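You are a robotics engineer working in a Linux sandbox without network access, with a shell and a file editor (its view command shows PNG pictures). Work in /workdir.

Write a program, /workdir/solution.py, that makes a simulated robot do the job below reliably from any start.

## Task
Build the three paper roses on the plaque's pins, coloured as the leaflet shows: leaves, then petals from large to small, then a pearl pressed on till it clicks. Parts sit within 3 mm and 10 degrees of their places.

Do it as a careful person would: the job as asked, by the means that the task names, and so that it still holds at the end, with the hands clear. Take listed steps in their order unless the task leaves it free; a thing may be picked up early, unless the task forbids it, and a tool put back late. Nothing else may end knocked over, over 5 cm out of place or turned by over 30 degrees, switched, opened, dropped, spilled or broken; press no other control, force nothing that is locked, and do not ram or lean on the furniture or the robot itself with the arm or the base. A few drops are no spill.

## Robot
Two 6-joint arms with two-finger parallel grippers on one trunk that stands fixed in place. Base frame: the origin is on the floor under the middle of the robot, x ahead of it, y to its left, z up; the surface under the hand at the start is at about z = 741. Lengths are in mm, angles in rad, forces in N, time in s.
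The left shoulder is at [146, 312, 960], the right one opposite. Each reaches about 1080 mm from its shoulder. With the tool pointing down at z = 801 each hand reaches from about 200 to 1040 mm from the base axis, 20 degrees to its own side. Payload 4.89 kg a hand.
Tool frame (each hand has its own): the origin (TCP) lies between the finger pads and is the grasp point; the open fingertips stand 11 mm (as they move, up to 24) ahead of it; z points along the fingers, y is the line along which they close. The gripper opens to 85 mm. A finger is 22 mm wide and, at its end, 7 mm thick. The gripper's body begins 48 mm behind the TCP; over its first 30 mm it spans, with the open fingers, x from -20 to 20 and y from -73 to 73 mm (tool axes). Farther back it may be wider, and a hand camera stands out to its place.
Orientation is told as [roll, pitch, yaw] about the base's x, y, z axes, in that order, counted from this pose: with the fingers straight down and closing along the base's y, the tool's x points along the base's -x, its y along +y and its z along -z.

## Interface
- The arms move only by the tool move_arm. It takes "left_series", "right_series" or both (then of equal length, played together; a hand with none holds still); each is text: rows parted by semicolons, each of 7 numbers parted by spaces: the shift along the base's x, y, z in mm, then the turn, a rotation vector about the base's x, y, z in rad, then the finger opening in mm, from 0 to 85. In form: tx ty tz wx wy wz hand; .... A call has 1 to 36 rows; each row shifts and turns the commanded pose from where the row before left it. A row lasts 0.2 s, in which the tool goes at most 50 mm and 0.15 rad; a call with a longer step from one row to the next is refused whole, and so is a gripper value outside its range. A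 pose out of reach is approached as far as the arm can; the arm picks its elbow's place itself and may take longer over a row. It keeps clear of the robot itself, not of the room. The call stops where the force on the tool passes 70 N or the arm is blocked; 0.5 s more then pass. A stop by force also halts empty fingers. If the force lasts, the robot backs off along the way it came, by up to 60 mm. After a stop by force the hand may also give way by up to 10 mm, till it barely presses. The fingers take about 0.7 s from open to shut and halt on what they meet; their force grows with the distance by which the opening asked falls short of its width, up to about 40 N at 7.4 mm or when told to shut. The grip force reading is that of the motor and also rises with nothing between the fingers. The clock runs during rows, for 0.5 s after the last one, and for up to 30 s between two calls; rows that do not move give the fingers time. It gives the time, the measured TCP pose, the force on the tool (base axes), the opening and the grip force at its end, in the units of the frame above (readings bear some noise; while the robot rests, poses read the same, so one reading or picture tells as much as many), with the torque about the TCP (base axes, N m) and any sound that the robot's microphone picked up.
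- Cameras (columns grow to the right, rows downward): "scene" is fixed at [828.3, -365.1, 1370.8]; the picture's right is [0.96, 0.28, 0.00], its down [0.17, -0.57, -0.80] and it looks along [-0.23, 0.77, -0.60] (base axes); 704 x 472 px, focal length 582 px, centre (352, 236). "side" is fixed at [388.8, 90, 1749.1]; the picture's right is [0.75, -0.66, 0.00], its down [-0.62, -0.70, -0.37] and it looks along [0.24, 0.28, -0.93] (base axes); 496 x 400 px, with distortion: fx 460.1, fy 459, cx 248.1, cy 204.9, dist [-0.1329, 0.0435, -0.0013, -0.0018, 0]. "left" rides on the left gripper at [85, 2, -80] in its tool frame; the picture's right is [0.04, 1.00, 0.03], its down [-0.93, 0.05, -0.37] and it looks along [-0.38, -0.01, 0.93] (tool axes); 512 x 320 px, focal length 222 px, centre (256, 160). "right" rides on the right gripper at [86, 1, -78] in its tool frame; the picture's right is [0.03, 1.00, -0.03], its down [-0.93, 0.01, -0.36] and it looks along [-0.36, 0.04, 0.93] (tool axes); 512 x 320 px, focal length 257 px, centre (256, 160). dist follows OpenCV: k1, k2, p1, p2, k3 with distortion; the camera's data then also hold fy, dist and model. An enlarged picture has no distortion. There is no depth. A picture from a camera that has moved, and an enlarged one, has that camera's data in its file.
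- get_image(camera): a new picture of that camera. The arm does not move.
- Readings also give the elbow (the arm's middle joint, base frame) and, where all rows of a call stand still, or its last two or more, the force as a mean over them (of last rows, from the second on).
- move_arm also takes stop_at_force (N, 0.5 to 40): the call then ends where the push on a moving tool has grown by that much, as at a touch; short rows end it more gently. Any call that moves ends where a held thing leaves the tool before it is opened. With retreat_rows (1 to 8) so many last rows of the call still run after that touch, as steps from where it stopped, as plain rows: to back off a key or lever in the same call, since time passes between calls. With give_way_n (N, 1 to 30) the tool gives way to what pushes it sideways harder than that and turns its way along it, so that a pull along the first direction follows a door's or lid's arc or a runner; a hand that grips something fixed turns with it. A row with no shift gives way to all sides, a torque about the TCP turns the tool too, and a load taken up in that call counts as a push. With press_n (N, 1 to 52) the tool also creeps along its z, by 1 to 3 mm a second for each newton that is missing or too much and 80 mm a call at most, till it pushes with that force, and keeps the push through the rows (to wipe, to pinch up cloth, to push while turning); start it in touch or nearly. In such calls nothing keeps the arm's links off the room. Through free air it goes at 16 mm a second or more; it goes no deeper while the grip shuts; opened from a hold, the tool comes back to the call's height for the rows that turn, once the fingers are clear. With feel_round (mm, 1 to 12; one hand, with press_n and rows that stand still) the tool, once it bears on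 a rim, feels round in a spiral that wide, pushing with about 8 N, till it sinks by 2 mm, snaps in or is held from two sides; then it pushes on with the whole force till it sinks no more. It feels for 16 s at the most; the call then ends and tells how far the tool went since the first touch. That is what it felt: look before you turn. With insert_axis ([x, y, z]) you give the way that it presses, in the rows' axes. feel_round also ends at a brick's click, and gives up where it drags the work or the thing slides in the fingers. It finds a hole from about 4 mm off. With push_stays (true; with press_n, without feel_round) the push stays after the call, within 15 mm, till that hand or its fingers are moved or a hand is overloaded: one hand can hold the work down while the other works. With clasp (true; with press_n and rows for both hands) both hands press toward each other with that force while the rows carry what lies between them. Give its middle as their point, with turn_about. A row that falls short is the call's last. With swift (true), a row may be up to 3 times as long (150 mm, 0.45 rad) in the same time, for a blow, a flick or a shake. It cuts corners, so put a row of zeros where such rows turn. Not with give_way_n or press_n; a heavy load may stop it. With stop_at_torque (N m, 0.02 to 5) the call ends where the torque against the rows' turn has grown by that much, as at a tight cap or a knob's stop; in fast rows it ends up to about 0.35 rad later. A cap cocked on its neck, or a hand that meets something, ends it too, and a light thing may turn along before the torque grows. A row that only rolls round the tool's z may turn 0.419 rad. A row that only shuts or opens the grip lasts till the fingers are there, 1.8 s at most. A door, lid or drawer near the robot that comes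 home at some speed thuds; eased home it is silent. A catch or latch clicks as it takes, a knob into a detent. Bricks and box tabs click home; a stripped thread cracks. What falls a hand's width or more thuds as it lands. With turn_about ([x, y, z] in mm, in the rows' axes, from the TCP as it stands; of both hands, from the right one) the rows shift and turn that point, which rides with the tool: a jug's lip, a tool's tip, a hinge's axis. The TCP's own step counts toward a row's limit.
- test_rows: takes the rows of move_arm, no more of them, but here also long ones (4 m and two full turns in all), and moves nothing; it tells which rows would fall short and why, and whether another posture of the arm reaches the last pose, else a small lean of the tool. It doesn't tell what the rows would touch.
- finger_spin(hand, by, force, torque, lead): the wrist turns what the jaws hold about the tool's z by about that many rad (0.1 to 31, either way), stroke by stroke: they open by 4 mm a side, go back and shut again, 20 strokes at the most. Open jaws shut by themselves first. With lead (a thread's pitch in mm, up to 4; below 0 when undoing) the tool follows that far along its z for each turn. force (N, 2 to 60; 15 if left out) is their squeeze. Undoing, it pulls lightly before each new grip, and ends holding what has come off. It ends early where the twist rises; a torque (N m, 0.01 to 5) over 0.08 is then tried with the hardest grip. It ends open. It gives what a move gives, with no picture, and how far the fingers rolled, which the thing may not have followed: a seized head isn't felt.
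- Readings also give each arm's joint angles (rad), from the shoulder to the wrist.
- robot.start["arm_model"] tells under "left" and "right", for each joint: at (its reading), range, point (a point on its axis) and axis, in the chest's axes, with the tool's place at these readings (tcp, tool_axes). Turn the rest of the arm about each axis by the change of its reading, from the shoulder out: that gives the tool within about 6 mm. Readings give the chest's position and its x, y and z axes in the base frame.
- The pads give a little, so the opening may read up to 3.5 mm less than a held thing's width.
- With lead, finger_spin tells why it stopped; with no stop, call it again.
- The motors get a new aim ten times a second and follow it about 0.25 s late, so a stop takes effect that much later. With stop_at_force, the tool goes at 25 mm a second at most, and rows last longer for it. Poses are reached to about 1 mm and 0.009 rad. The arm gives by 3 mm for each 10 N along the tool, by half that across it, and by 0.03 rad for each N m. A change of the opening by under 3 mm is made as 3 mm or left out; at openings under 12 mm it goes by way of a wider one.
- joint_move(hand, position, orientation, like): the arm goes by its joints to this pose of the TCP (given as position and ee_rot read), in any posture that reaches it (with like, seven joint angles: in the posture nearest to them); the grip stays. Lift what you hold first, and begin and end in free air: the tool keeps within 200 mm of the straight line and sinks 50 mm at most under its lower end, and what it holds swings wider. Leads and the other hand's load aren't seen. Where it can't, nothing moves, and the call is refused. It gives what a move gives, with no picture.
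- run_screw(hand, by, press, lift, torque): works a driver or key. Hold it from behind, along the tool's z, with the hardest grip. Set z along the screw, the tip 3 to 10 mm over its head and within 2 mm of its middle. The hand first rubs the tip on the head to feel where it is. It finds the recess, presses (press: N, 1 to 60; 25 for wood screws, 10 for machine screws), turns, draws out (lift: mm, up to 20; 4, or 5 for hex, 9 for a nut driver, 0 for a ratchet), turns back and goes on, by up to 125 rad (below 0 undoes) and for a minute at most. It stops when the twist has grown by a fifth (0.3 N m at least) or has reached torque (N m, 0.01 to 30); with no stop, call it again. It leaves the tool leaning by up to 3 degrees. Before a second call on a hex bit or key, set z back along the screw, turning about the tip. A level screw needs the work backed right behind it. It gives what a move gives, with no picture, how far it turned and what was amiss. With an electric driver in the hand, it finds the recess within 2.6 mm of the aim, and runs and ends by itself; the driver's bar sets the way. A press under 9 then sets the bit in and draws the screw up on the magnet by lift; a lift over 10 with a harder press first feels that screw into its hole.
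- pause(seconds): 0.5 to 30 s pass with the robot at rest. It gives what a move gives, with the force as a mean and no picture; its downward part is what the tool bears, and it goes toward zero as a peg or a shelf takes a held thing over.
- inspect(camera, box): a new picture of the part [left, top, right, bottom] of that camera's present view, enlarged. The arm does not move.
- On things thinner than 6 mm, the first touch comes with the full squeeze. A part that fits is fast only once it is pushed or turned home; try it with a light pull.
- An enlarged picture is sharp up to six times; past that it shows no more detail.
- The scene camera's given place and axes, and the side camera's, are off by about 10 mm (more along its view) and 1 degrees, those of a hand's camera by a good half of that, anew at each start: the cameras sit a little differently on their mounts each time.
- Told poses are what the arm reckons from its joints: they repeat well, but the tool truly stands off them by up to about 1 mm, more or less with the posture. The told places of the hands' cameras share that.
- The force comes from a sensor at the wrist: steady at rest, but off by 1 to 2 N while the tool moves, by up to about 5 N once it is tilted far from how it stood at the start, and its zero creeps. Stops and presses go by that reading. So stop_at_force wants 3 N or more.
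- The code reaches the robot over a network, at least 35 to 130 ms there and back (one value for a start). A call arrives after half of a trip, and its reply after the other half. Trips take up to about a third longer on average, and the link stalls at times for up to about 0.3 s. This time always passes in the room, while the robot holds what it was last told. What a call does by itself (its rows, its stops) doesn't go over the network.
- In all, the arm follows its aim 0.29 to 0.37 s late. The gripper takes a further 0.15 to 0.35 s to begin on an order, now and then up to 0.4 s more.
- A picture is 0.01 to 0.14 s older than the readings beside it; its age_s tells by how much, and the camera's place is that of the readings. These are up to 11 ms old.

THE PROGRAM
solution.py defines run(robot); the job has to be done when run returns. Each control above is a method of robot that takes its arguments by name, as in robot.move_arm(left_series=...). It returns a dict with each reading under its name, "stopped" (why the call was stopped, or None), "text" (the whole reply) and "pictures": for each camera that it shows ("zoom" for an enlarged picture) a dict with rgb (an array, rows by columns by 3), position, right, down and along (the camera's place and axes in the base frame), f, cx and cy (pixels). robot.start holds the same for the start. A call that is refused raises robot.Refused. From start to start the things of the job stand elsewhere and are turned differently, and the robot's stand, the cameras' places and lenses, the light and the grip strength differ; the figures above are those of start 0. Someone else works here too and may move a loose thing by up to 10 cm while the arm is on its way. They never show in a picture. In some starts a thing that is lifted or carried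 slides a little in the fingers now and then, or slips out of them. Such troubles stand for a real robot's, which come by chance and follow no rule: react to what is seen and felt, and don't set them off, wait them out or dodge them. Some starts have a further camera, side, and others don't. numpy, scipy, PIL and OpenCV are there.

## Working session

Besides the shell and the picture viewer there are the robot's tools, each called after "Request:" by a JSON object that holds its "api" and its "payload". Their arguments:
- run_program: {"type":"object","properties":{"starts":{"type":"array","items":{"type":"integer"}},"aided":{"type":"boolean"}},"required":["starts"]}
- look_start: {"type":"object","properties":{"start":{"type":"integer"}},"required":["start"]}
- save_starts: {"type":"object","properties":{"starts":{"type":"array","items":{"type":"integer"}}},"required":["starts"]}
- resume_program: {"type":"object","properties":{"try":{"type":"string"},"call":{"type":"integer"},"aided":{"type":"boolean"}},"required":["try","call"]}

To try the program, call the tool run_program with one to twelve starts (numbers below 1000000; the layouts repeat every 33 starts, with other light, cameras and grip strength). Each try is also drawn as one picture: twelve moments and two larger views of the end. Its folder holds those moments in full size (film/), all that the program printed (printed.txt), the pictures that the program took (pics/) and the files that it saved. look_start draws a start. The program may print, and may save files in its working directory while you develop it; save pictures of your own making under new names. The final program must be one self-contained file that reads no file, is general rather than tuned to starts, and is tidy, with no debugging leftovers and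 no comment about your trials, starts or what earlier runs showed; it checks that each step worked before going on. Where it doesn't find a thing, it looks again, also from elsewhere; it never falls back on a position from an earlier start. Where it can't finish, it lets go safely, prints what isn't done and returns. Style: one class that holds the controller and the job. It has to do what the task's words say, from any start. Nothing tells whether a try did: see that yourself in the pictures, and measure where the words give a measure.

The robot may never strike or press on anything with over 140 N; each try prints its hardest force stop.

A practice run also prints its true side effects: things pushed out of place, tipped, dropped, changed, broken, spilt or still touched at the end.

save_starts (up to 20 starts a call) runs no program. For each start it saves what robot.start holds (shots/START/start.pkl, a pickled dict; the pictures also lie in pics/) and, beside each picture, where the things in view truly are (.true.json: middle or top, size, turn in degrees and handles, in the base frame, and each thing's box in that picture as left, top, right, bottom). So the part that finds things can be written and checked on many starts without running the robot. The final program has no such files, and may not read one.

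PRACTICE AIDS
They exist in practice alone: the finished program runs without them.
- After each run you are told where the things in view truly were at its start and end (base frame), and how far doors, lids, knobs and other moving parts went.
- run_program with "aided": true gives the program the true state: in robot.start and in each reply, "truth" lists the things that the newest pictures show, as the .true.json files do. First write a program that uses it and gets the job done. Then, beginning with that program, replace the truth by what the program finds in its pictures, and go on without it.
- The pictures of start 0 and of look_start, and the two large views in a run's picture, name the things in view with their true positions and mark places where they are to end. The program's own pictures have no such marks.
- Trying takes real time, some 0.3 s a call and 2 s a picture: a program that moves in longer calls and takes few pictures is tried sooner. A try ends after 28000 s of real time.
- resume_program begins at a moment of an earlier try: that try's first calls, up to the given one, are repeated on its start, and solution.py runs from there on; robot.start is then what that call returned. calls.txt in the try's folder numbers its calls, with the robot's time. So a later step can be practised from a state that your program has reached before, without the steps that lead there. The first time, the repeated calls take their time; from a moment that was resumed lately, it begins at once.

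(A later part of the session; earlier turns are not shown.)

View /tmp/m.png

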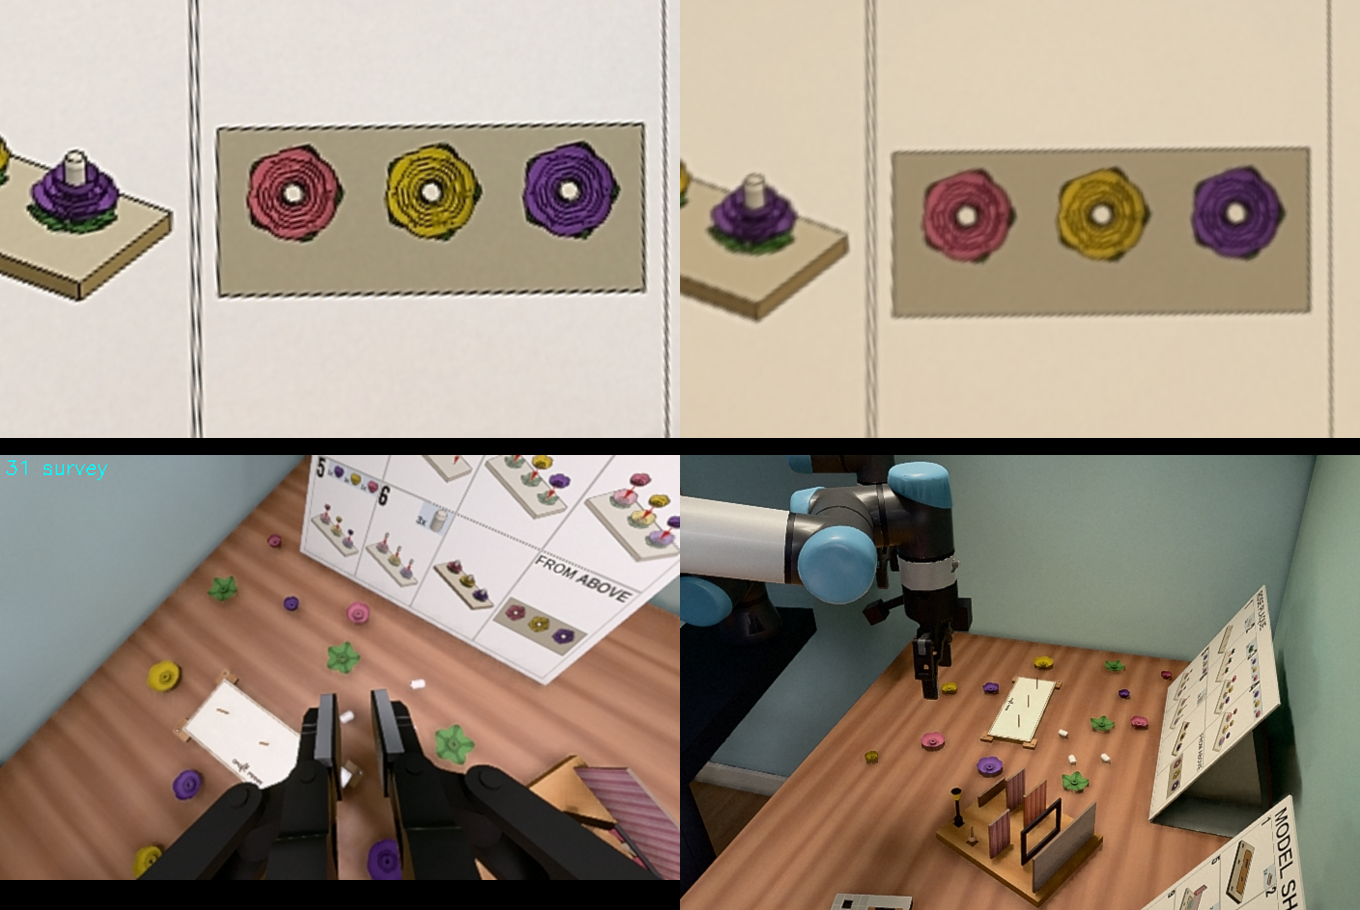

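```bash
cd /workdir && ls && wc -l src/*.py && cat src/a_head.py src/b_geometry.py src/c_motion.py
```

```text
dev
pics
runs
shots
solution.py
src
start0
   88 src/a_head.py
  180 src/b_geometry.py
  104 src/c_motion.py
  127 src/d_pictures.py
  103 src/e_calib.py
  236 src/e_room.py
  173 src/f_parts.py
  218 src/g_handling.py
   81 src/h_job.py
 1310 total
"""Build three paper roses on the plaque's pins with the left arm.

A pose is (x, y, z, heading, lean): the TCP in mm, the compass direction in degrees toward which
the hand's camera stands out, and how many degrees the fingers are swung from straight down toward
that direction. The heading is not wrapped, so it also tells how far the wrist is wound.
"""
from collections import namedtuple

import cv2
import numpy as np
from scipy import ndimage
from scipy.optimize import least_squares
from scipy.spatial import ConvexHull, cKDTree
from scipy.spatial.transform import Rotation

UP = np.array([0.0, 0.0, 1.0])
TOOL_DOWN = np.diag([-1.0, 1.0, -1.0])
NOMINAL_TABLE = 741.0
PARKED_RIGHT = np.array([350.0, -450.0, 1100.0])

PLAQUE_SIZE = (225.0, 88.0)
PLAQUE_TOP = 11.6
PIN_TOP = 42.3
PIN_PITCH = 72.6
PIN_OFFSET = 9.4
PIN_RADIUS = 1.8
HEADINGS = range(-20, 420, 10)
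# Where the camera looks for the stereo map: ahead of and left of the plaque, distance, slant, heading.
STATIONS = ((270, 60, 470, 35, 30), (250, -170, 470, 35, 25), (150, -330, 420, 15, 20),
            (-60, -280, 410, -14, 180), (-60, -60, 410, -14, 180))

# Parts in the order of building: width to grip and height; the outline's radius, petals, notches and
# their twist; and the step in degrees between the headings at which the pads bear well on it.
Kind = namedtuple("Kind", "width height radius petals notch roundness twist step")
KINDS = {"leaf": Kind(53.0, 9.0, 25.8, 5, 7.3, 1.5, 0.0, 9),
         "large": Kind(48.0, 12.0, 24.0, 6, 2.0, 2.8, -2.4, 12),
         "medium": Kind(37.0, 13.0, 18.3, 5, 1.2, 2.2, -5.0, 36),
         "small": Kind(26.0, 13.0, 12.4, 4, 0.3, 3.2, -12.5, 18),
         "pearl": Kind(12.6, 13.0, 7.0, 0, 0.0, 0.0, 0.0, 10)}
HUB_RADIUS = 6.4
HUB_HEIGHT = 5.85
HOLE_RADIUS = 2.3
PEARL_LENGTH = 18.6
PEARL_PROFILE = ((0.0, 5.65), (10.0, 5.75), (13.7, 6.1), (16.9, 4.7), (18.6, 0.0))
PEARL_CAP = (5.0, 16.9)
PEARL_BEAD = 12.5
PEARL_SLOPE = 3.5
HUES = {"pink": 340, "yellow": 49, "purple": 270, "green": 115}
ROSE_COLOURS = ("pink", "yellow", "purple")

# A grip: the part's width, how much wider the fingers open and how much narrower they shut; how high
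# the pads' lowest corner stands over the part's foot; how far the part's middle lies ahead of that
# corner, or else the height at which it meets the pads' middle; whether the fingers feel for the
# ground first; and the leans that work, the best first.
Grip = namedtuple("Grip", "width spare squeeze clear ahead contact feel leans")
LEAF_HUB = Grip(12.8, 4.0, 2.4, 3.0, -1.1, None, True, (40, 45, 50, 55, 32))
CUP_RIM = Grip(None, 10.0, 2.6, 1.5, None, 11.0, False, (35, 30, 40, 45, 50, 55, 25, 15))
PEARL_TIPPING = Grip(12.6, 12.0, 4.6, 0.0, 1.8, None, True, (52, 48, 55, 44))
PEARL_CARRYING = Grip(12.6, 15.0, 4.6, 0.0, None, 6.3, True, (20, 10, 30, 40, 50, 55))
PEARL_UPRIGHT = Grip(12.6, 10.0, 5.6, 5.0, None, PEARL_BEAD, False, (30, 35, 40, 45, 50))


class Trouble(Exception):
    """A step did not work."""


class RoseBuilder:
    def __init__(self, robot):
        self.robot = robot
        self.reading = robot.start
        self.opening = 85.0
        self.measure_arm()
        self.resync()
        self.table = NOMINAL_TABLE
        self.solids = []
        self.plaque = None
        self.parts = []
        self.tried = []
        self.built = [0, 0, 0]
        self.heard = ""
        self.held = None
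        self.random = np.random.default_rng(0)
        self.mount_shift = np.zeros(3)
        self.mount_turn = np.eye(3)
        self.mount = self.in_tool_frame(self.as_view(robot.start["pictures"]["left"]), robot.start)
        self.pins = np.zeros((0, 3))
        self.scale = 1.0

    # ------------------------------------------------------------------ geometry

    @staticmethod
    def level(degrees):
        """Horizontal unit vector(s) of a compass direction."""
        angle = np.radians(degrees)
        return np.stack([np.cos(angle), np.sin(angle), np.zeros_like(angle)], -1)

    @staticmethod
    def bearing(vector):
        return np.degrees(np.arctan2(vector[..., 1], vector[..., 0]))

    @staticmethod
    def wrap(degrees, period=360.0):
        return (degrees + period / 2) % period - period / 2

    def frame(self, heading, lean):
        """Tool axes, as columns, of one or many poses."""
        ahead = self.level(heading)
        lean = np.radians(lean)[..., None]
        x = ahead * np.cos(lean) + UP * np.sin(lean)
        z = ahead * np.sin(lean) - UP * np.cos(lean)
        return np.stack([x, np.cross(z, x), z], -1)

    def pose_with(self, tool_point, place, heading, lean):
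        """The pose that puts a point of the tool frame at a place."""
        return np.array([*(place - self.frame(heading, lean) @ tool_point), heading, lean])

    @staticmethod
    def raised(pose, height):
        return pose + np.array([0, 0, height, 0, 0])

    @staticmethod
    def finger_tip(opening):
        """How far the fingertips stand ahead of the TCP."""
        return float(np.interp(opening, [0, 13, 25, 40, 50, 60, 72, 85],
                               [23.8, 24.0, 23.5, 22.2, 20.7, 18.6, 15.3, 10.8]))

    def low_corner(self, opening, lean):
        """The point between the lowest corners of the finger pads, in the tool frame."""
        return np.array([-11.0 if lean >= 0 else 11.0, 0, self.finger_tip(opening)])

    def measure_arm(self):
        """Take the link lengths of the left arm from its model."""
        model = self.robot.start["arm_model"]["left"]
        base, shoulder, _, elbow, wrist, knuckle, flange = np.array(model["point"])
        hinge, swivel = np.array(model["axis"])[[1, 5]]
        self.base = base + self.robot.start["chest position"]
        self.upper_arm = np.linalg.norm(np.cross(elbow - shoulder, hinge))
        self.forearm = np.linalg.norm(np.cross(wrist - elbow, hinge))
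        self.arm_offset = abs((knuckle - base) @ hinge)
        self.wrist_across = abs((knuckle - wrist) @ hinge)
        self.wrist_along = (flange - knuckle) @ swivel
        self.hand_length = np.linalg.norm(model["tcp"] - knuckle - self.wrist_along * swivel)
        self.roll_limit = np.degrees(model["range"][6][1])

    def arm_shape(self, poses):
        """Points along the arm for each pose, and the slack (about mm) left in reach and wrist."""
        axes = self.frame(poses[:, 3], poses[:, 4])
        centre = poses[:, :3] - self.hand_length * axes[..., 2]
        out = centre - self.base
        span = np.hypot(out[:, 0], out[:, 1])
        swing = self.bearing(out) + np.degrees(np.arcsin(np.minimum(1, self.arm_offset / span)))
        ahead, right = self.level(swing), self.level(swing - 90)
        swivel = np.cross(right, axes[..., 2])
        spread = np.linalg.norm(swivel, axis=1)
        swivel /= spread[:, None]
        knuckle = centre - self.wrist_along * swivel
        wrist = knuckle - self.wrist_across * right
        far, high = np.sum((wrist - self.base) * ahead, 1), wrist[:, 2] - self.base[2]
        reach = np.hypot(far, high)
        bend = (reach ** 2 + self.upper_arm ** 2 - self.forearm ** 2) / (2 * reach * self.upper_arm)
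        rise = (np.arctan2(high, far) + np.arccos(np.clip(bend, -1, 1)))[:, None]
        elbow = self.base + self.upper_arm * (ahead * np.cos(rise) + UP * np.sin(rise))
        roll = np.degrees(np.arccos(np.clip(-np.sum(axes[..., 0] * swivel, 1), -1, 1)))
        roll = np.where(abs(poses[:, 3] - swing - 180) < 180, roll, 180)
        slack = np.min([self.upper_arm + self.forearm - 12 - reach, reach - 260, far - 60,
                        span - 220, 4 * (self.roll_limit - 2 - roll), 200 * (spread - 0.45)], 0)
        links = [np.linspace(elbow, wrist, 6), np.linspace(wrist, knuckle, 3), centre[None]]
        return np.concatenate(links).swapaxes(0, 1), slack

    def hand_shape(self, opening):
        """Balls (x, y, z, radius) in the tool frame that cover the hand."""
        half, tip = opening / 2, self.finger_tip(opening)
        balls = [(*(self.lens()["place"] + [0, 0, -22]), 29), (50, 0, -115, 22), (-38, 0, -104, 28)]
        balls += [(0, 0, z, 42) for z in (-100, -130, -165, -200)]
        for side in (-1, 1):
            for x in (-11, -4, 4, 11):
                balls += [(x, side * (half + y), tip - back, 0) for y, back in
                          ((0, 0), (7, 0), (13, 6), (0, 12), (13, 14), (0, 24), (14, 24))]
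            balls.append((0, side * (half + 8), tip - 44, 19))
            balls += [(0, side * y, z, 22) for y in (15, 42 + opening / 9) for z in (-50, -78)]
        return np.array(balls, float)

    def posts(self, without=None):
        """Upright cylinders (x, y, radius, top) around the loose parts, the pins and the roses."""
        posts = [(*part["place"][:2], max(KINDS[part["kind"]].width, 19) * self.scale / 2 + 2,
                  part["place"][2] + (20 if part["kind"] == "pearl" else 14))
                 for part in self.parts if part is not without]
        for pin, count in zip(self.pins, self.built):
            posts.append((*pin[:2], 3, pin[2]))
            for layer, kind in enumerate(list(KINDS.values())[:count]):
                posts.append((*pin[:2], kind.width * self.scale / 2 + 1,
                              self.seat(layer) + (kind.height if kind.petals else PEARL_LENGTH + 2)))
        return np.array(posts).reshape(-1, 4)

    def seat(self, layer):
        """Height at which the foot of a rose's layer rests."""
        return self.table + self.scale * (PLAQUE_TOP + layer * HUB_HEIGHT)

    def clearance(self, poses, opening, load=None, posts=None):
        """Room (mm) that each pose leaves; below zero it collides or cannot be reached."""
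        poses = np.atleast_2d(poses)
        posts = self.posts() if posts is None else posts
        hand = self.hand_shape(opening)
        if load is not None:
            hand = np.vstack([hand, load])
        arm, room = self.arm_shape(poses)
        near = poses[:, None, :3] + hand[:, :3] @ self.frame(poses[:, 3], poses[:, 4]).swapaxes(1, 2)
        radius = hand[:, 3]
        bulky = radius > 0
        room = np.minimum(room, (near[:, bulky, 2] - radius[bulky] - self.table).min(1))
        if len(posts):
            aside = np.linalg.norm(near[:, :, None, :2] - posts[:, :2], axis=-1) - posts[:, 2]
            above = near[:, :, None, 2] - posts[:, 3]
            room = np.minimum(room, (np.maximum(aside, above).min(2) - radius).min(1))
        if self.plaque:
            aside = self.plaque_distance(near, with_blocks=True) - 2
            room = np.minimum(room, (np.maximum(aside, near[..., 2] - self.seat(0)) - radius).min(1))
        points = np.concatenate([near, arm], 1)
        radius = np.concatenate([radius, np.full(arm.shape[1], 66.0)])
        for faces in self.solids:
            outside = (points @ faces[:, :3].T + faces[:, 3]).max(2)
            room = np.minimum(room, (outside - radius).min(1))
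        return room

    @staticmethod
    def in_steps(corners, step):
        """Poses along straight legs, at most one row apart."""
        poses = [corners[0]]
        for a, b in zip(corners, corners[1:]):
            count = max(np.linalg.norm(b[:3] - a[:3]) / step, np.hypot(*(b[3:] - a[3:])) / 7.5)
            poses.extend(np.linspace(a, b, int(np.ceil(count)) + 1)[1:])
        return np.array(poses)

    def route(self, goal, opening, load=None):
        """Corners of a free way from here to the goal."""
        start = self.pose
        ends = self.clearance(np.array([start, goal]), opening, load)

        def free(corners):
            poses = self.in_steps(corners, 15)
            gone = np.r_[0, np.cumsum(np.linalg.norm(np.diff(poses, axis=0), axis=1))]
            needed = np.minimum(ends[0] - 1 + gone / 20, ends[1] - 1 + (gone[-1] - gone) / 20)
            return np.all(self.clearance(poses, opening, load) >= np.minimum(needed, 6))

        def length(corners):
            return np.linalg.norm(np.diff(corners, axis=0) * [1, 1, 2, 1, 4], axis=1).sum()

        if free([start, goal]):
            return [start, goal]
        ways = []
        for _ in range(400):
            wide = self.random.uniform(0.1, 1)
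            aside = self.random.normal(size=5) * [160, 160, 0, 0, 0] * wide
            top = max(start[2], goal[2]) + self.random.uniform(0, 220) * wide
            lifted = [self.raised(end, self.random.choice([0, 0.5, 1]) * (top - end[2]))
                      for end in (start, goal)]
            middle = []
            for share, turned in np.sort(self.random.uniform(-0.4, 1.4, (2, 2)).clip(0, 1), 0):
                corner = start + (goal - start) * [share, share, 0, turned, share] + aside
                corner[2] = top
                corner[4] *= 1 - wide * self.random.integers(2)
                middle.append(corner)
            ways.append([start, lifted[0], *middle, lifted[1], goal])
        for corners in sorted(ways, key=length):
            if self.clearance(np.array(corners[2:4]), opening, load).min() > 0 and free(corners):
                return corners
        raise Trouble("no free way for the arm")

    # ------------------------------------------------------------------ motion

    @staticmethod
    def tool_of(reading):
        return (np.array(reading["left_position"], float),
                Rotation.from_euler("xyz", reading["left_ee_rot"]).as_matrix() @ TOOL_DOWN)

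    @property
    def position(self):
        return self.tool_of(self.reading)[0]

    @property
    def axes(self):
        return self.tool_of(self.reading)[1]

    def resync(self):
        """Take the measured pose as the commanded one."""
        joints = self.reading["left_joint angles"]
        wound = 180 + np.degrees(joints[6] - joints[0])
        heading = wound + self.wrap(self.bearing(self.axes[:, 1]) + 90 - wound)
        lean = np.degrees(np.arctan2(self.axes[2, 0], -self.axes[2, 2]))
        self.pose = np.array([*self.position, heading, lean])
        self.aimed_axes = self.axes

    def follow(self, corners, step=45.0, rest=0, **options):
        """Run through poses; returns why the arm stopped early, or None."""
        poses = list(self.in_steps([self.pose, *corners], step)[1:]) + [corners[-1]] * rest
        while poses:
            rows = []
            for pose in poses[:36]:
                axes = self.frame(pose[3], pose[4])
                turn = Rotation.from_matrix(axes @ self.aimed_axes.T).as_rotvec()
                turn /= max(1, np.linalg.norm(turn) / 0.148)
                rows.append(" ".join(f"{v:.6f}" for v in (*(pose - self.pose)[:3], *turn, self.opening)))
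                self.pose = pose
                self.aimed_axes = Rotation.from_rotvec(turn).as_matrix() @ self.aimed_axes
            poses = poses[36:]
            self.reading = self.robot.move_arm(left_series=";".join(rows), **options)
            self.heard += self.reading["text"]
            if self.reading["stopped"]:
                self.resync()
                return self.reading["stopped"]
        return None

    def set_fingers(self, opening):
        self.opening = float(opening)
        self.follow([self.pose], rest=2)
        return self.reading["left_opening"]

    def travel(self, goal, load=None, step=45.0):
        """Go to a pose by a free way."""
        for _ in range(4):
            stop = self.follow(self.route(goal, self.gap(), load)[1:], step, rest=1)
            if load is not None:
                self.check_grip()
            if not stop and np.linalg.norm(self.position - goal[:3]) < 6:
                return
            if not stop:
                self.resync()
            elif "held thing" not in stop:
                break
        raise Trouble(stop or "the arm did not arrive")

    def gap(self):
        return max(self.opening, self.reading["left_opening"])

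    def check_grip(self):
        if self.reading["left_gripper_force"] < 2.5:
            self.held = None
            raise Trouble("the part is not in the fingers")

    def where(self, tool_point):
        return self.position + self.axes @ tool_point

    def settle(self, tool_point, place, tolerance):
        """Bring a point of the tool closely to a place; slight turns shift the joints' coarse steps."""
        turn = self.pose[3:]
        for attempt in range(10):
            error = place - self.where(tool_point)
            if np.linalg.norm(error * [1, 1, 0.4]) < tolerance * (1 + attempt / 10):
                return
            error *= 1 if np.linalg.norm(error) > 1 else 0.7
            self.follow([np.r_[self.pose[:3] + error, turn + self.random.uniform(-0.3, 0.3, 2)]], 12, rest=1)

    def lower(self, tool_point, height, force=3.5, step=2.0):
        """Sink until a point of the tool is at a height; tells whether a touch came first."""
        for _ in range(3):
            way = height - self.where(tool_point)[2]
            stop = self.follow([self.raised(self.pose, way)], step, stop_at_force=force) if way < 0 else None
            if not stop or "held thing" not in stop:
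                return bool(stop)
        return False

    def rise(self, height, step=15.0):
        goal = self.raised(self.pose, height)
        if self.follow([goal], step):
            self.follow([goal], step)

    def park_right_arm(self):
        shift = PARKED_RIGHT - self.reading["right_position"]
        count = int(np.linalg.norm(shift) / 45) + 1
        row = "{:.3f} {:.3f} {:.3f} 0 0 0 85".format(*shift / count)
        self.reading = self.robot.move_arm(right_series=";".join([row] * count))
```

```bash
cd /workdir && cat src/d_pictures.py src/e_calib.py src/e_room.py
```

```text
    # ------------------------------------------------------------------ pictures

    def as_view(self, picture, reading=None):
        """A picture with its camera's data; with the hand's reading, these are calibrated."""
        view = {"rgb": np.asarray(picture["rgb"], np.float32), "edges": {}, "f": float(picture["f"]),
                "place": np.array(picture["position"], float),
                "axes": np.array([picture["right"], picture["down"], picture["along"]], float).T,
                "centre": np.array([picture["cx"], picture["cy"]]) - 0.5}
        return view if reading is None else self.corrected(view, reading)

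    def corrected(self, view, reading):
        _, axes = self.tool_of(reading)
        return {**view, "place": view["place"] + axes @ self.mount_shift,
                "axes": axes @ self.mount_turn @ axes.T @ view["axes"]}

    def in_tool_frame(self, view, reading):
        position, axes = self.tool_of(reading)
        return {**view, "place": (view["place"] - position) @ axes, "axes": axes.T @ view["axes"]}

    def lens(self):
        """The hand's camera in the tool frame."""
        return {**self.mount, "place": self.mount["place"] + self.mount_shift,
                "axes": self.mount_turn @ self.mount["axes"]}

    def look(self, camera="left"):
        picture = self.robot.get_image(camera=camera)["pictures"][camera]
        return self.as_view(picture, self.reading if camera == "left" else None)

    def enlarge(self, centre, radius):
        """An enlarged picture, from the hand, of a ball in the room."""
        lens = self.lens()
        local = (centre - self.position) @ self.axes
        size = np.array(lens["rgb"].shape[1::-1])
        depth = max(20.0, (local - lens["place"]) @ lens["axes"][:, 2])
        box = np.round(size * np.clip(2 * radius * lens["f"] / depth / size[1], 1 / 6, 1))
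        corner = np.clip(np.round(self.project(lens, local) - box / 2), 0, size - box)
        reply = self.robot.inspect(camera="left", box=[int(v) for v in (*corner, *(corner + box))])
        return reply["pictures"]["zoom"]

    def zoom(self, centre, radius):
        return self.as_view(self.enlarge(centre, radius), self.reading)

    def go_to_see(self, target, distance, off_axis=14.0, slant=0.0, heading=None):
        """Bring the camera over a target, which then shows off_axis degrees from the tool's z."""
        heading = self.pose[3] if heading is None else heading
        angle = np.radians(off_axis)
        point = self.lens()["place"] + distance * np.array([-np.sin(angle), 0, np.cos(angle)])
        poses = np.array([self.pose_with(point, target, turn, off_axis + slant + extra)
                          for turn in HEADINGS for extra in range(-30, 41, 5)])
        cost = abs(poses[:, 4] - off_axis - slant) + abs(poses[:, 3] - heading) / 10
        cost[self.clearance(poses, self.opening) < 10] = np.inf
        if np.isinf(cost.min()):
            raise Trouble("no pose from which to look")
        self.travel(poses[cost.argmin()])

    @staticmethod
    def project(view, points):
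        local = (points - view["place"]) @ view["axes"]
        return view["centre"] + view["f"] * local[..., :2] / np.maximum(local[..., 2:], 1e-3)

    @staticmethod
    def ray(view, pixels):
        flat = (np.asarray(pixels, float) - view["centre"]) / view["f"]
        return np.concatenate([flat, np.ones_like(flat[..., :1])], -1) @ view["axes"].T

    def on_level(self, view, pixels, height):
        ray = self.ray(view, pixels)
        return view["place"] + ray * (height - view["place"][2]) / ray[..., 2:]

    def sample(self, view, points):
        """Colours seen at a 2-D array of points, and which of the points are in the picture."""
        pixels = self.project(view, points).astype(np.float32)
        limit = np.array(view["rgb"].shape[1::-1]) - 1
        colours = cv2.remap(view["rgb"], pixels, None, cv2.INTER_LINEAR, borderMode=cv2.BORDER_REPLICATE)
        return colours, np.all((pixels >= 0) & (pixels <= limit), -1)

    @staticmethod
    def grid(centre, half, step, across=(1.0, 0, 0), down=(0, -1.0, 0)):
        """A square array of points in a plane."""
        ticks = np.arange(-round(half / step), round(half / step) + 1) * step
        return centre + ticks[None, :, None] * np.array(across) + ticks[:, None, None] * np.array(down)

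    @staticmethod
    def edges(rgb, blur):
        """Complex picture: about 1 in size on sharp edges, its angle twice that of their normal."""
        smooth = cv2.GaussianBlur(np.sqrt(rgb + 6), (0, 0), blur)
        slope = np.gradient(smooth, axis=1) + 1j * np.gradient(smooth, axis=0)
        power = (abs(slope) ** 2).sum(2)
        floor = 2 * np.median(power) + (0.04 / blur) ** 2
        return (slope ** 2).sum(2) / (cv2.GaussianBlur(power, (0, 0), 2.5 * blur) + floor) / 3

    @staticmethod
    def outline_scores(edges, lines):
        """How well polylines (pixels from their anchor) lie on edges, with the anchor at each pixel."""
        points = np.concatenate(lines)
        tangent = np.concatenate([np.gradient(line, axis=0) for line in lines]) @ [1, 1j]
        weight = -(tangent / abs(tangent)) ** 2 / len(points)
        half = int(abs(points).max()) + 2
        kernel = np.zeros((2 * half + 1, 2 * half + 1), np.complex64)
        for corner in ((0, 0), (0, 1), (1, 0), (1, 1)):
            cell = np.floor(points).astype(int) + corner
            np.add.at(kernel, (cell[:, 1] + half, cell[:, 0] + half),
                      weight * np.prod(1 - abs(points - cell), 1))
        return sum(cv2.filter2D(part(edges).astype(np.float32), -1, part(kernel),
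                                borderType=cv2.BORDER_CONSTANT) for part in (np.real, np.imag))

    def match(self, view, anchor, shape, reach, blur=1.0):
        """Slide a shape (polylines, mm from the anchor) over a picture, by at most reach mm.

        Returns the best score and the pixel at which the anchor then lies.
        """
        if blur not in view["edges"]:
            view["edges"][blur] = self.edges(view["rgb"], blur)
        middle = self.project(view, anchor)
        lines = [self.project(view, anchor + line) - middle for line in shape]
        scores = self.outline_scores(view["edges"][blur], lines)
        rows, columns = np.indices(scores.shape)
        limit = reach * view["f"] / ((anchor - view["place"]) @ view["axes"][:, 2])
        allowed = np.where(np.hypot(columns - middle[0], rows - middle[1]) <= limit, scores, -1)
        row, column = np.unravel_index(allowed.argmax(), scores.shape)
        around = cv2.getRectSubPix(scores, (3, 3), (float(column), float(row)))
        finer = [(a - c) / min(2 * (a - 2 * b + c), -1e-6) for a, b, c in (around[1], around[:, 1])]
        return allowed[row, column], np.array([column, row]) + np.clip(finer, -0.5, 0.5)

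    def circle(self, radius, height=0.0):
        return radius * self.level(np.linspace(0, 360, 72, endpoint=False)) + height * UP

    # ------------------------------------------------------------------ calibration

    def sight_fingers(self, shots, reach):
        """Where the corners of the finger pads show: (view in the tool frame, corner, pixel)."""
        sightings = []
        for picture, reading, side in shots:
            view = self.in_tool_frame(self.as_view(picture, reading), reading)
            opening = reading["left_opening"]
            corner = np.array([9.1, side * opening / 2, self.finger_tip(opening)])
            knots = np.array([[2, side * 6.8, -5], [0, side * 6.8, 0], [0, 0, 0], [-18, 0, 0]])
            shape = [np.linspace(a, b, 22)[2:-2] for a, b in zip(knots, knots[1:])]
            score, pixel = self.match(view, corner, shape, reach, 1.0 + reach / 12)
            if score > 0.4:
                sightings.append((self.as_view(picture), reading, corner, pixel))
        return sightings

    def pin_shape(self, view, tip, length=20.0):
        away = tip - view["place"]
        side = PIN_RADIUS * self.level(self.bearing(away) + 90)
        count = int(min(5 * length * np.hypot(*away[:2]) / -away[2], 30))
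        shape = [self.circle(PIN_RADIUS, -2.5), self.circle(0.72)[::3]]
        if count > 3:
            shape += [np.linspace(edge - 2.5 * UP, edge - length * UP, count) for edge in (side, -side)]
        return [self.scale * line for line in shape]

    def adjust(self, sightings, height=None):
        """Fit the hand camera's mount, and the tips of the pins, to sightings and a felt height."""
        def misfit(values):
            self.mount_shift = values[:3]
            self.mount_turn = Rotation.from_rotvec(values[3:6]).as_matrix()
            self.pins = values[6:].reshape(-1, 3)
            errors = [values[:3] / 10, values[3:6] / 0.01, (values - guess)[6:] / 100]
            if height is not None:
                errors.append((self.pins[:, 2] - height) / 0.15)
            for raw, reading, what, pixel in sightings:
                position, axes = self.tool_of(reading)
                view = self.corrected(raw, reading)
                point = self.pins[what] if np.isscalar(what) else position + axes @ what
                size = np.linalg.norm(point - view["place"]) / view["f"]
                errors.append((self.project(view, point) - pixel) * size / 0.25)
            return np.concatenate(errors)

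        guess = np.r_[self.mount_shift, Rotation.from_matrix(self.mount_turn).as_rotvec(), self.pins.ravel()]
        return np.median(abs(misfit(least_squares(misfit, guess, loss="soft_l1").x)[len(guess):]))

    def calibrate_on_fingers(self):
        shots = []
        for opening in (70, 30):
            self.set_fingers(opening)
            for side in (-1, 1):
                pad = self.position + self.axes @ [4, side * (opening / 2 + 4), 16]
                shots.append((self.enlarge(pad, 24), self.reading, side))
        for reach in (16, 5):
            fingers = self.sight_fingers(shots, reach)
            if len(fingers) < 3 or self.adjust(fingers) > 2:
                raise Trouble("the fingers do not show clearly in the hand's camera")
        return fingers

    def locate_pins(self, fingers):
        """Sight the pins from three sides, which also completes the camera's calibration."""
        middle, direction = self.plaque
        row = middle + np.outer([1, 0, -1], PIN_PITCH * self.level(direction))
        self.pins = row + (PIN_TOP - PLAQUE_TOP) * UP
        sightings = []
        for heading, slant in ((170, 0), (100, 12), (30, 30)):
            self.go_to_see(self.pins[1], 290, slant=slant, heading=heading)
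            for index, tip in enumerate(self.pins):
                picture = self.enlarge(tip, 28)
                view = self.as_view(picture, self.reading)
                if not slant:
                    points = self.grid(tip, 20, 0.5, self.level(direction), self.level(direction - 90))
                    brass = ndimage.gaussian_laplace(self.sample(view, points)[0] @ [-1, -1, 2], 3)
                    tip = points.reshape(-1, 3)[brass.argmax()]
                for reach in (12, 3):
                    score, pixel = self.match(view, tip, self.pin_shape(view, tip), reach)
                    tip = self.on_level(view, pixel, tip[2])
                if score > 0.25:
                    sightings.append((self.as_view(picture), self.reading, index, pixel))
            misfit = self.adjust(fingers + sightings)
        gaps = np.diff(self.pins, axis=0)
        scale = np.linalg.norm(gaps.mean(0)) / PIN_PITCH
        if len(sightings) < 8 or misfit > 1.5 or abs(scale - 1) > 0.1 or np.ptp(gaps, axis=0).max() > 3:
            raise Trouble("the pins do not show clearly")
        self.scale = scale
        self.pins[:, 2] = self.pins[:, 2].mean()
        self.table = self.pins[0, 2] - PIN_TOP * scale
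        return sightings

    def feel_plaque(self, sightings):
        """Touch the plaque lightly, which tells all heights better than pictures do."""
        middle, direction = self.plaque
        spot = middle + 1.5 * (middle - self.pins[1]) * [1, 1, 0] - PIN_PITCH / 2 * self.level(direction)
        corner = self.low_corner(self.opening, 35)
        self.travel(self.pose_with(corner, spot + 10 * UP, direction, 35))
        if not self.lower(corner, spot[2] - 8, 3, 0.6):
            raise Trouble("the plaque is not felt")
        top = self.where(corner)[2]
        self.rise(50)
        self.adjust(sightings, top + (PIN_TOP - PLAQUE_TOP) * self.scale)
        self.scale = np.linalg.norm(self.pins[0] - self.pins[2]) / (2 * PIN_PITCH)
        self.table = top - PLAQUE_TOP * self.scale
        self.pins[:, 2] = self.table + PIN_TOP * self.scale

    # ------------------------------------------------------------------ the room

    def warmth(self, view, points):
        """How much redder than blue the points look, which shadows hardly change."""
        rgb, seen = self.sample(view, points)
        return (rgb[..., 0] - rgb[..., 2]) / (rgb[..., 0] + rgb[..., 2] + 20), seen

    def find_wall(self, views, inside):
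        """The wall on the left begins where the warm colour of the table top ends."""
        best = (0.0, None)
        offsets, along = np.arange(10.0, 500, 2), np.arange(-300.0, 460, 8)
        origin = np.array([*inside[:2], self.table])
        for direction in np.arange(45.0, 135, 0.5):
            normal, tangent = self.level(direction), self.level(direction - 90)
            points = origin + offsets[:, None, None] * normal + along[None, :, None] * tangent
            votes = 0
            for view in views:
                warmth, seen = self.warmth(view, points)
                votes += (np.clip((warmth[:-4] - warmth[4:]) / 0.15, -1, 1) * seen[4:] * seen[:-4]).sum(1)
            votes = ndimage.gaussian_filter1d(votes, 1)
            if votes.max() > best[0]:
                best = (votes.max(), np.array([[*-normal, normal @ origin + offsets[votes.argmax() + 2]]]))
        if best[0] < 12:
            raise Trouble("the table's edge at the wall does not show")
        return best[1]

    def find_plaque(self, view):
        """The plaque is paler than the table on all sides: (score, (middle, direction of its length))."""
        best = (0.06, None)
        long, short = np.round(np.array(PLAQUE_SIZE) / 4).astype(int)
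        for direction in range(56, 125, 2):
            points = self.grid(np.array([720.0, 280.0, self.table + PLAQUE_TOP]), 440, 2,
                               self.level(direction), self.level(direction - 90))
            warmth, seen = self.warmth(view, points)
            sides = []
            for axis, half, band in ((0, short, (2 * long - 9, 5)), (1, long, (7, 2 * short - 9))):
                strip = cv2.blur(warmth * seen, band)
                sides += [np.roll(strip, way * (half + min(band) // 2 + 1), axis)
                          - np.roll(strip, way * (half - min(band) // 2 - 1), axis) for way in (-1, 1)]
            scores = (np.prod(np.maximum(sides, 0), 0) * np.maximum(np.min(sides, 0), 0)) ** 0.2 * seen
            scores *= cv2.blur(self.sample(view, points)[0][..., 2], (2 * long, 2 * short)) > 70
            if scores.max() > best[0]:
                best = (scores.max(), (points.reshape(-1, 3)[scores.argmax()], direction))
        return best

    def raised_points(self, views):
        """Points on sharp edges above the table, by sweeping level planes through near views."""
        def detail(view):
            root = np.sqrt(view["rgb"] + 6)
            return cv2.GaussianBlur(root, (0, 0), 0.6) - cv2.GaussianBlur(root, (0, 0), 2.5)

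        first, others = views[0], [{**view, "rgb": detail(view)} for view in views[1:]]
        own = detail(first)
        pixels = np.indices(own.shape[:2])[::-1].transpose(1, 2, 0)
        rays = self.ray(first, pixels)
        rays /= np.maximum(-rays[..., 2:], 0.05)
        drops = 1 / np.linspace(0.9 / (first["place"][2] - self.table), 1 / 130, 90)
        costs = []
        for drop in (*drops, 1e6):
            cost = 0
            for view in others:
                seen, inside = self.sample(view, first["place"] + drop * rays)
                energy = cv2.blur((own ** 2 + seen ** 2).sum(2), (5, 5))
                cost += np.where(inside, cv2.blur(((own - seen) ** 2).sum(2), (5, 5)) / (energy + 1e-3), 1)
            costs.append(cost.astype(np.float32) / len(others))
        riding, costs = costs[-1], np.array(costs[:-1])
        best = costs.argmin(0).clip(1, len(drops) - 2)
        before, least, after = (np.take_along_axis(costs, best[None] + k, 0)[0] for k in (-1, 0, 1))
        rival = np.where(abs(np.arange(len(drops))[:, None, None] - best) > 5, costs, 9).min(0)
        finer = best + np.clip((before - after) / (2 * (before + after - 2 * least) + 1e-6), -1, 1)
        points = first["place"] + np.interp(finer, np.arange(len(drops)), drops)[..., None] * rays
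        strength = np.linalg.norm(own, axis=2)
        hand = ndimage.binary_dilation((riding < 0.15) & (strength > 0.6), iterations=7)
        sure = (least < 0.2) & (rival > 0.12 + 2 * least) & (strength > 0.6) & ~hand
        for view in others:
            sure &= self.sample(view, first["place"] + drops[0] * rays)[1]
        return points[sure & (np.hypot(rays[..., 0], rays[..., 1]) < 2.5)]

    def find_leaflet(self, points):
        """The sloped sheet beyond the plaque: middle of its foot, its axes and its width."""
        middle, direction = self.plaque
        ahead, left = self.level(direction - 90), self.level(direction)
        offset = points - middle
        sheet = points[(offset @ ahead > 150) & (abs(offset @ left) < 400) & (offset[:, 2] > 15)]
        if len(sheet) < 500:
            raise Trouble("the leaflet does not show")
        planes = [(np.cross(b - a, c - a), a) for a, b, c in self.random.choice(sheet, (200, 3))]
        on = max((abs((sheet - a) @ normal) < 4 * np.linalg.norm(normal) for normal, a in planes), key=np.sum)
        centre = sheet[on].mean(0)
        normal = np.linalg.svd(sheet[on] - centre, full_matrices=False)[2][2]
        normal *= np.sign(normal[2])
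        across = self.level(self.bearing(normal) + 90)
        upward = np.cross(normal, across)
        spread = np.sort((sheet[on] - centre) @ across)
        runs = np.split(spread[::20], np.flatnonzero(np.diff(spread[::20]) > 25) + 1)
        first, last = max(runs, key=len)[[0, -1]]
        foot = centre + across * (first + last) / 2 + upward * (self.table - centre[2]) / upward[2]
        return foot, across, upward, last - first

    def map_obstacles(self, points):
        """Wrap the leaflet, and whatever else stands tall on the table, in convex solids."""
        def face(normal, point, margin):
            return [*normal, -normal @ point - margin]

        foot, across, upward, width = self.leaflet
        back = np.cross(UP, across)
        sheet = np.array([face(np.cross(across, upward), foot, 6),
                          face(across, foot, width / 2 + 10), face(-across, foot, width / 2 + 10)])
        middle, direction = self.plaque
        solids = [sheet, np.array([face(-back, foot, -90)]), np.array([face(self.level(direction), middle, -640)])]
        height = points[:, 2] - self.table
        beside = (points @ sheet[:, :3].T + sheet[:, 3]).max(1) > 20
        tall = points[(height > 30) & beside & (self.plaque_distance(points) > 20)]
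        tall = tall[cKDTree(tall).query_ball_point(tall, 8, return_length=True) >= 10]
        cells = ((tall[:, :2] - middle[:2]) // 5 + 200).astype(int).clip(0, 399)
        taken = np.zeros((400, 400), bool)
        taken[tuple(cells.T)] = True
        groups = ndimage.label(ndimage.distance_transform_edt(~taken) < 5.5)[0][tuple(cells.T)]
        for group in np.unique(groups):
            cloud = tall[groups == group]
            if np.sum(cloud[:, 2] > self.table + 50) >= 100:
                skirt = [cloud * [1, 1, 0] + 10 * self.level(turn) + UP * (self.table + rise)
                         for turn in range(0, 360, 60) for rise in (-50, 10)]
                hull = ConvexHull(np.round(np.vstack([cloud, *skirt]) / 4) * 4)
                solids.append(np.unique(hull.equations.round(4), axis=0) - [0, 0, 0, 3])
        return solids

    def plaque_distance(self, points, with_blocks=False):
        """How far points lie outside the plaque, or also its corner blocks, seen from above."""
        middle, direction = self.plaque
        beyond = abs((points - middle) @ self.level([direction, direction - 90]).T)
        beyond -= self.scale * np.array(PLAQUE_SIZE) / 2
        return np.minimum(beyond.max(-1), abs(beyond + 3).max(-1) - 15 if with_blocks else np.inf)

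    def read_leaflet(self, view):
        """Colours of the roses from left to right, from the panel that shows the plaque from above."""
        foot, across, upward, width = self.leaflet
        rgb, seen = self.sample(view, self.grid(foot + upward * width / 3, width / 2 + 10, 0.6, across, -upward))
        paper = cv2.morphologyEx(cv2.blur(rgb, (5, 5)), cv2.MORPH_CLOSE, np.ones((101, 1)))
        tint = (rgb + 3) / (paper + 3)
        for threshold in (0.8, 0.7, 0.88):
            ink = ndimage.binary_fill_holes(ndimage.binary_opening((tint[..., 2] < threshold) & seen, np.ones((5, 5))))
            for x, y, wide, high, area in cv2.connectedComponentsWithStats(ink.astype(np.uint8))[2][1:]:
                if not (100 < wide < 250 and 2.2 < wide / high < 2.9 and area > 0.85 * wide * high):
                    continue
                panel = tint[y:y + high, x:x + wide]
                rows, columns = np.indices((high, wide))
                ground = np.median(panel.reshape(-1, 3), 0)
                row = np.average(rows, weights=np.linalg.norm(np.minimum(panel - ground, 0), axis=2) ** 2)
                radii = [np.hypot(columns - wide * (0.5 + k * PIN_PITCH / PLAQUE_SIZE[0]), rows - row) / wide
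                         for k in (-1, 0, 1)]
                colours = [self.colour_name(np.median(panel[(r > 0.035) & (r < 0.09)], 0)) for r in radii]
                if sorted(colours) == sorted(ROSE_COLOURS):
                    middle, direction = self.plaque
                    pins_far = (self.pins[1] - middle) @ self.level(direction - 90) > 0
                    return colours if pins_far == (row < high / 2) else colours[::-1]
        raise Trouble("the leaflet's view from above cannot be read")

    def near_plaque(self, ahead, left):
        """A point of the table, told from the plaque's middle."""
        middle, direction = self.plaque
        return np.array([*middle[:2], self.table]) + [ahead, left] @ self.level([direction - 90, direction])

    def stereo_views(self):
        """Pictures from here and from two places close by."""
        views, here = [self.look()], self.pose
        for turns in ((0, 180), (90, 270)):
            poses = np.array([here + np.r_[40 * self.level(turn), 0, 0] for turn in turns])
            self.travel(poses[self.clearance(poses, self.opening).argmax()])
            views.append(self.look())
        return views

    def insist(self, step, times):
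        """Repeat a step, which is told the number of the attempt, until it works."""
        for attempt in range(times):
            try:
                return step(attempt)
            except Trouble as trouble:
                if attempt == times - 1:
                    raise
                print(f"again: {trouble}")

    def locate_wall(self, attempt):
        view = self.look(("left", "right", "scene")[attempt])
        self.solids = [self.find_wall([view], self.position)]

    def locate_plaque(self, attempt):
        """Find the plaque from afar, then from above, and calibrate the hand's camera on the way."""
        self.plaque, self.pins = None, np.zeros((0, 3))
        finds = sorted((self.find_plaque(self.look(camera)) for camera in ("left", "scene")), key=lambda f: -f[0])
        guess = finds[attempt % 2][1]
        target = np.array([550.0 + 80 * attempt, 0, self.table]) if guess is None else guess[0]
        wall = self.solids[0][0]
        if guess is None:
            target -= wall[:3] * (wall @ [*target, 1] - 330)
        self.go_to_see(target, 400, slant=-14, heading=180 - 30 * attempt)
        fingers = self.calibrate_on_fingers()
        self.set_fingers(14)
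        self.plaque = self.find_plaque(self.zoom(target, 220))[1]
        if self.plaque is None:
            raise Trouble("the plaque does not show")
        pins = self.locate_pins(fingers)
        view = self.zoom(self.plaque[0], 150)
        middle, _ = self.find_plaque(view)[1] or self.plaque
        direction = self.bearing(self.pins[0] - self.pins[2])
        ahead = self.level(direction - 90)
        middle = self.pins[1] - ahead * np.sign((self.pins[1] - middle) @ ahead) * PIN_OFFSET * self.scale
        self.plaque = (np.array([*middle[:2], self.seat(0)]), direction)
        self.white = self.ring_colour(view, self.plaque[0], (15, 35))
        self.feel_plaque(fingers + pins)

    def map_room(self, attempt):
        stations = []
        for ahead, left, distance, slant, heading in STATIONS:
            self.go_to_see(self.near_plaque(ahead + 30 * attempt, left), distance, slant=slant, heading=heading)
            stations.append(self.stereo_views())
        points = np.vstack([self.raised_points(views) for views in stations])
        self.leaflet = self.find_leaflet(points)
        wall = self.find_wall([views[0] for views in stations], self.plaque[0])
        self.solids = [wall, *self.map_obstacles(points)]

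    def learn_colours(self, attempt):
        foot, across, upward, width = self.leaflet
        sideways, up = ((0.3, 0.17), (0.3, 0.2), (0, 0.2), (-0.3, 0.2), (0.25, 0.5), (-0.25, 0.5))[attempt]
        panel = foot + width * (sideways * across + up * upward)
        self.go_to_see(panel, 380, slant=45 if attempt else 35, heading=20)
        self.colours = self.read_leaflet(self.zoom(panel, 0.2 * width))

    def survey(self):
        self.park_right_arm()
        self.insist(self.locate_wall, 3)
        self.insist(self.locate_plaque, 4)
        self.insist(self.map_room, 2)
        self.insist(self.learn_colours, 6)
        self.search()
```

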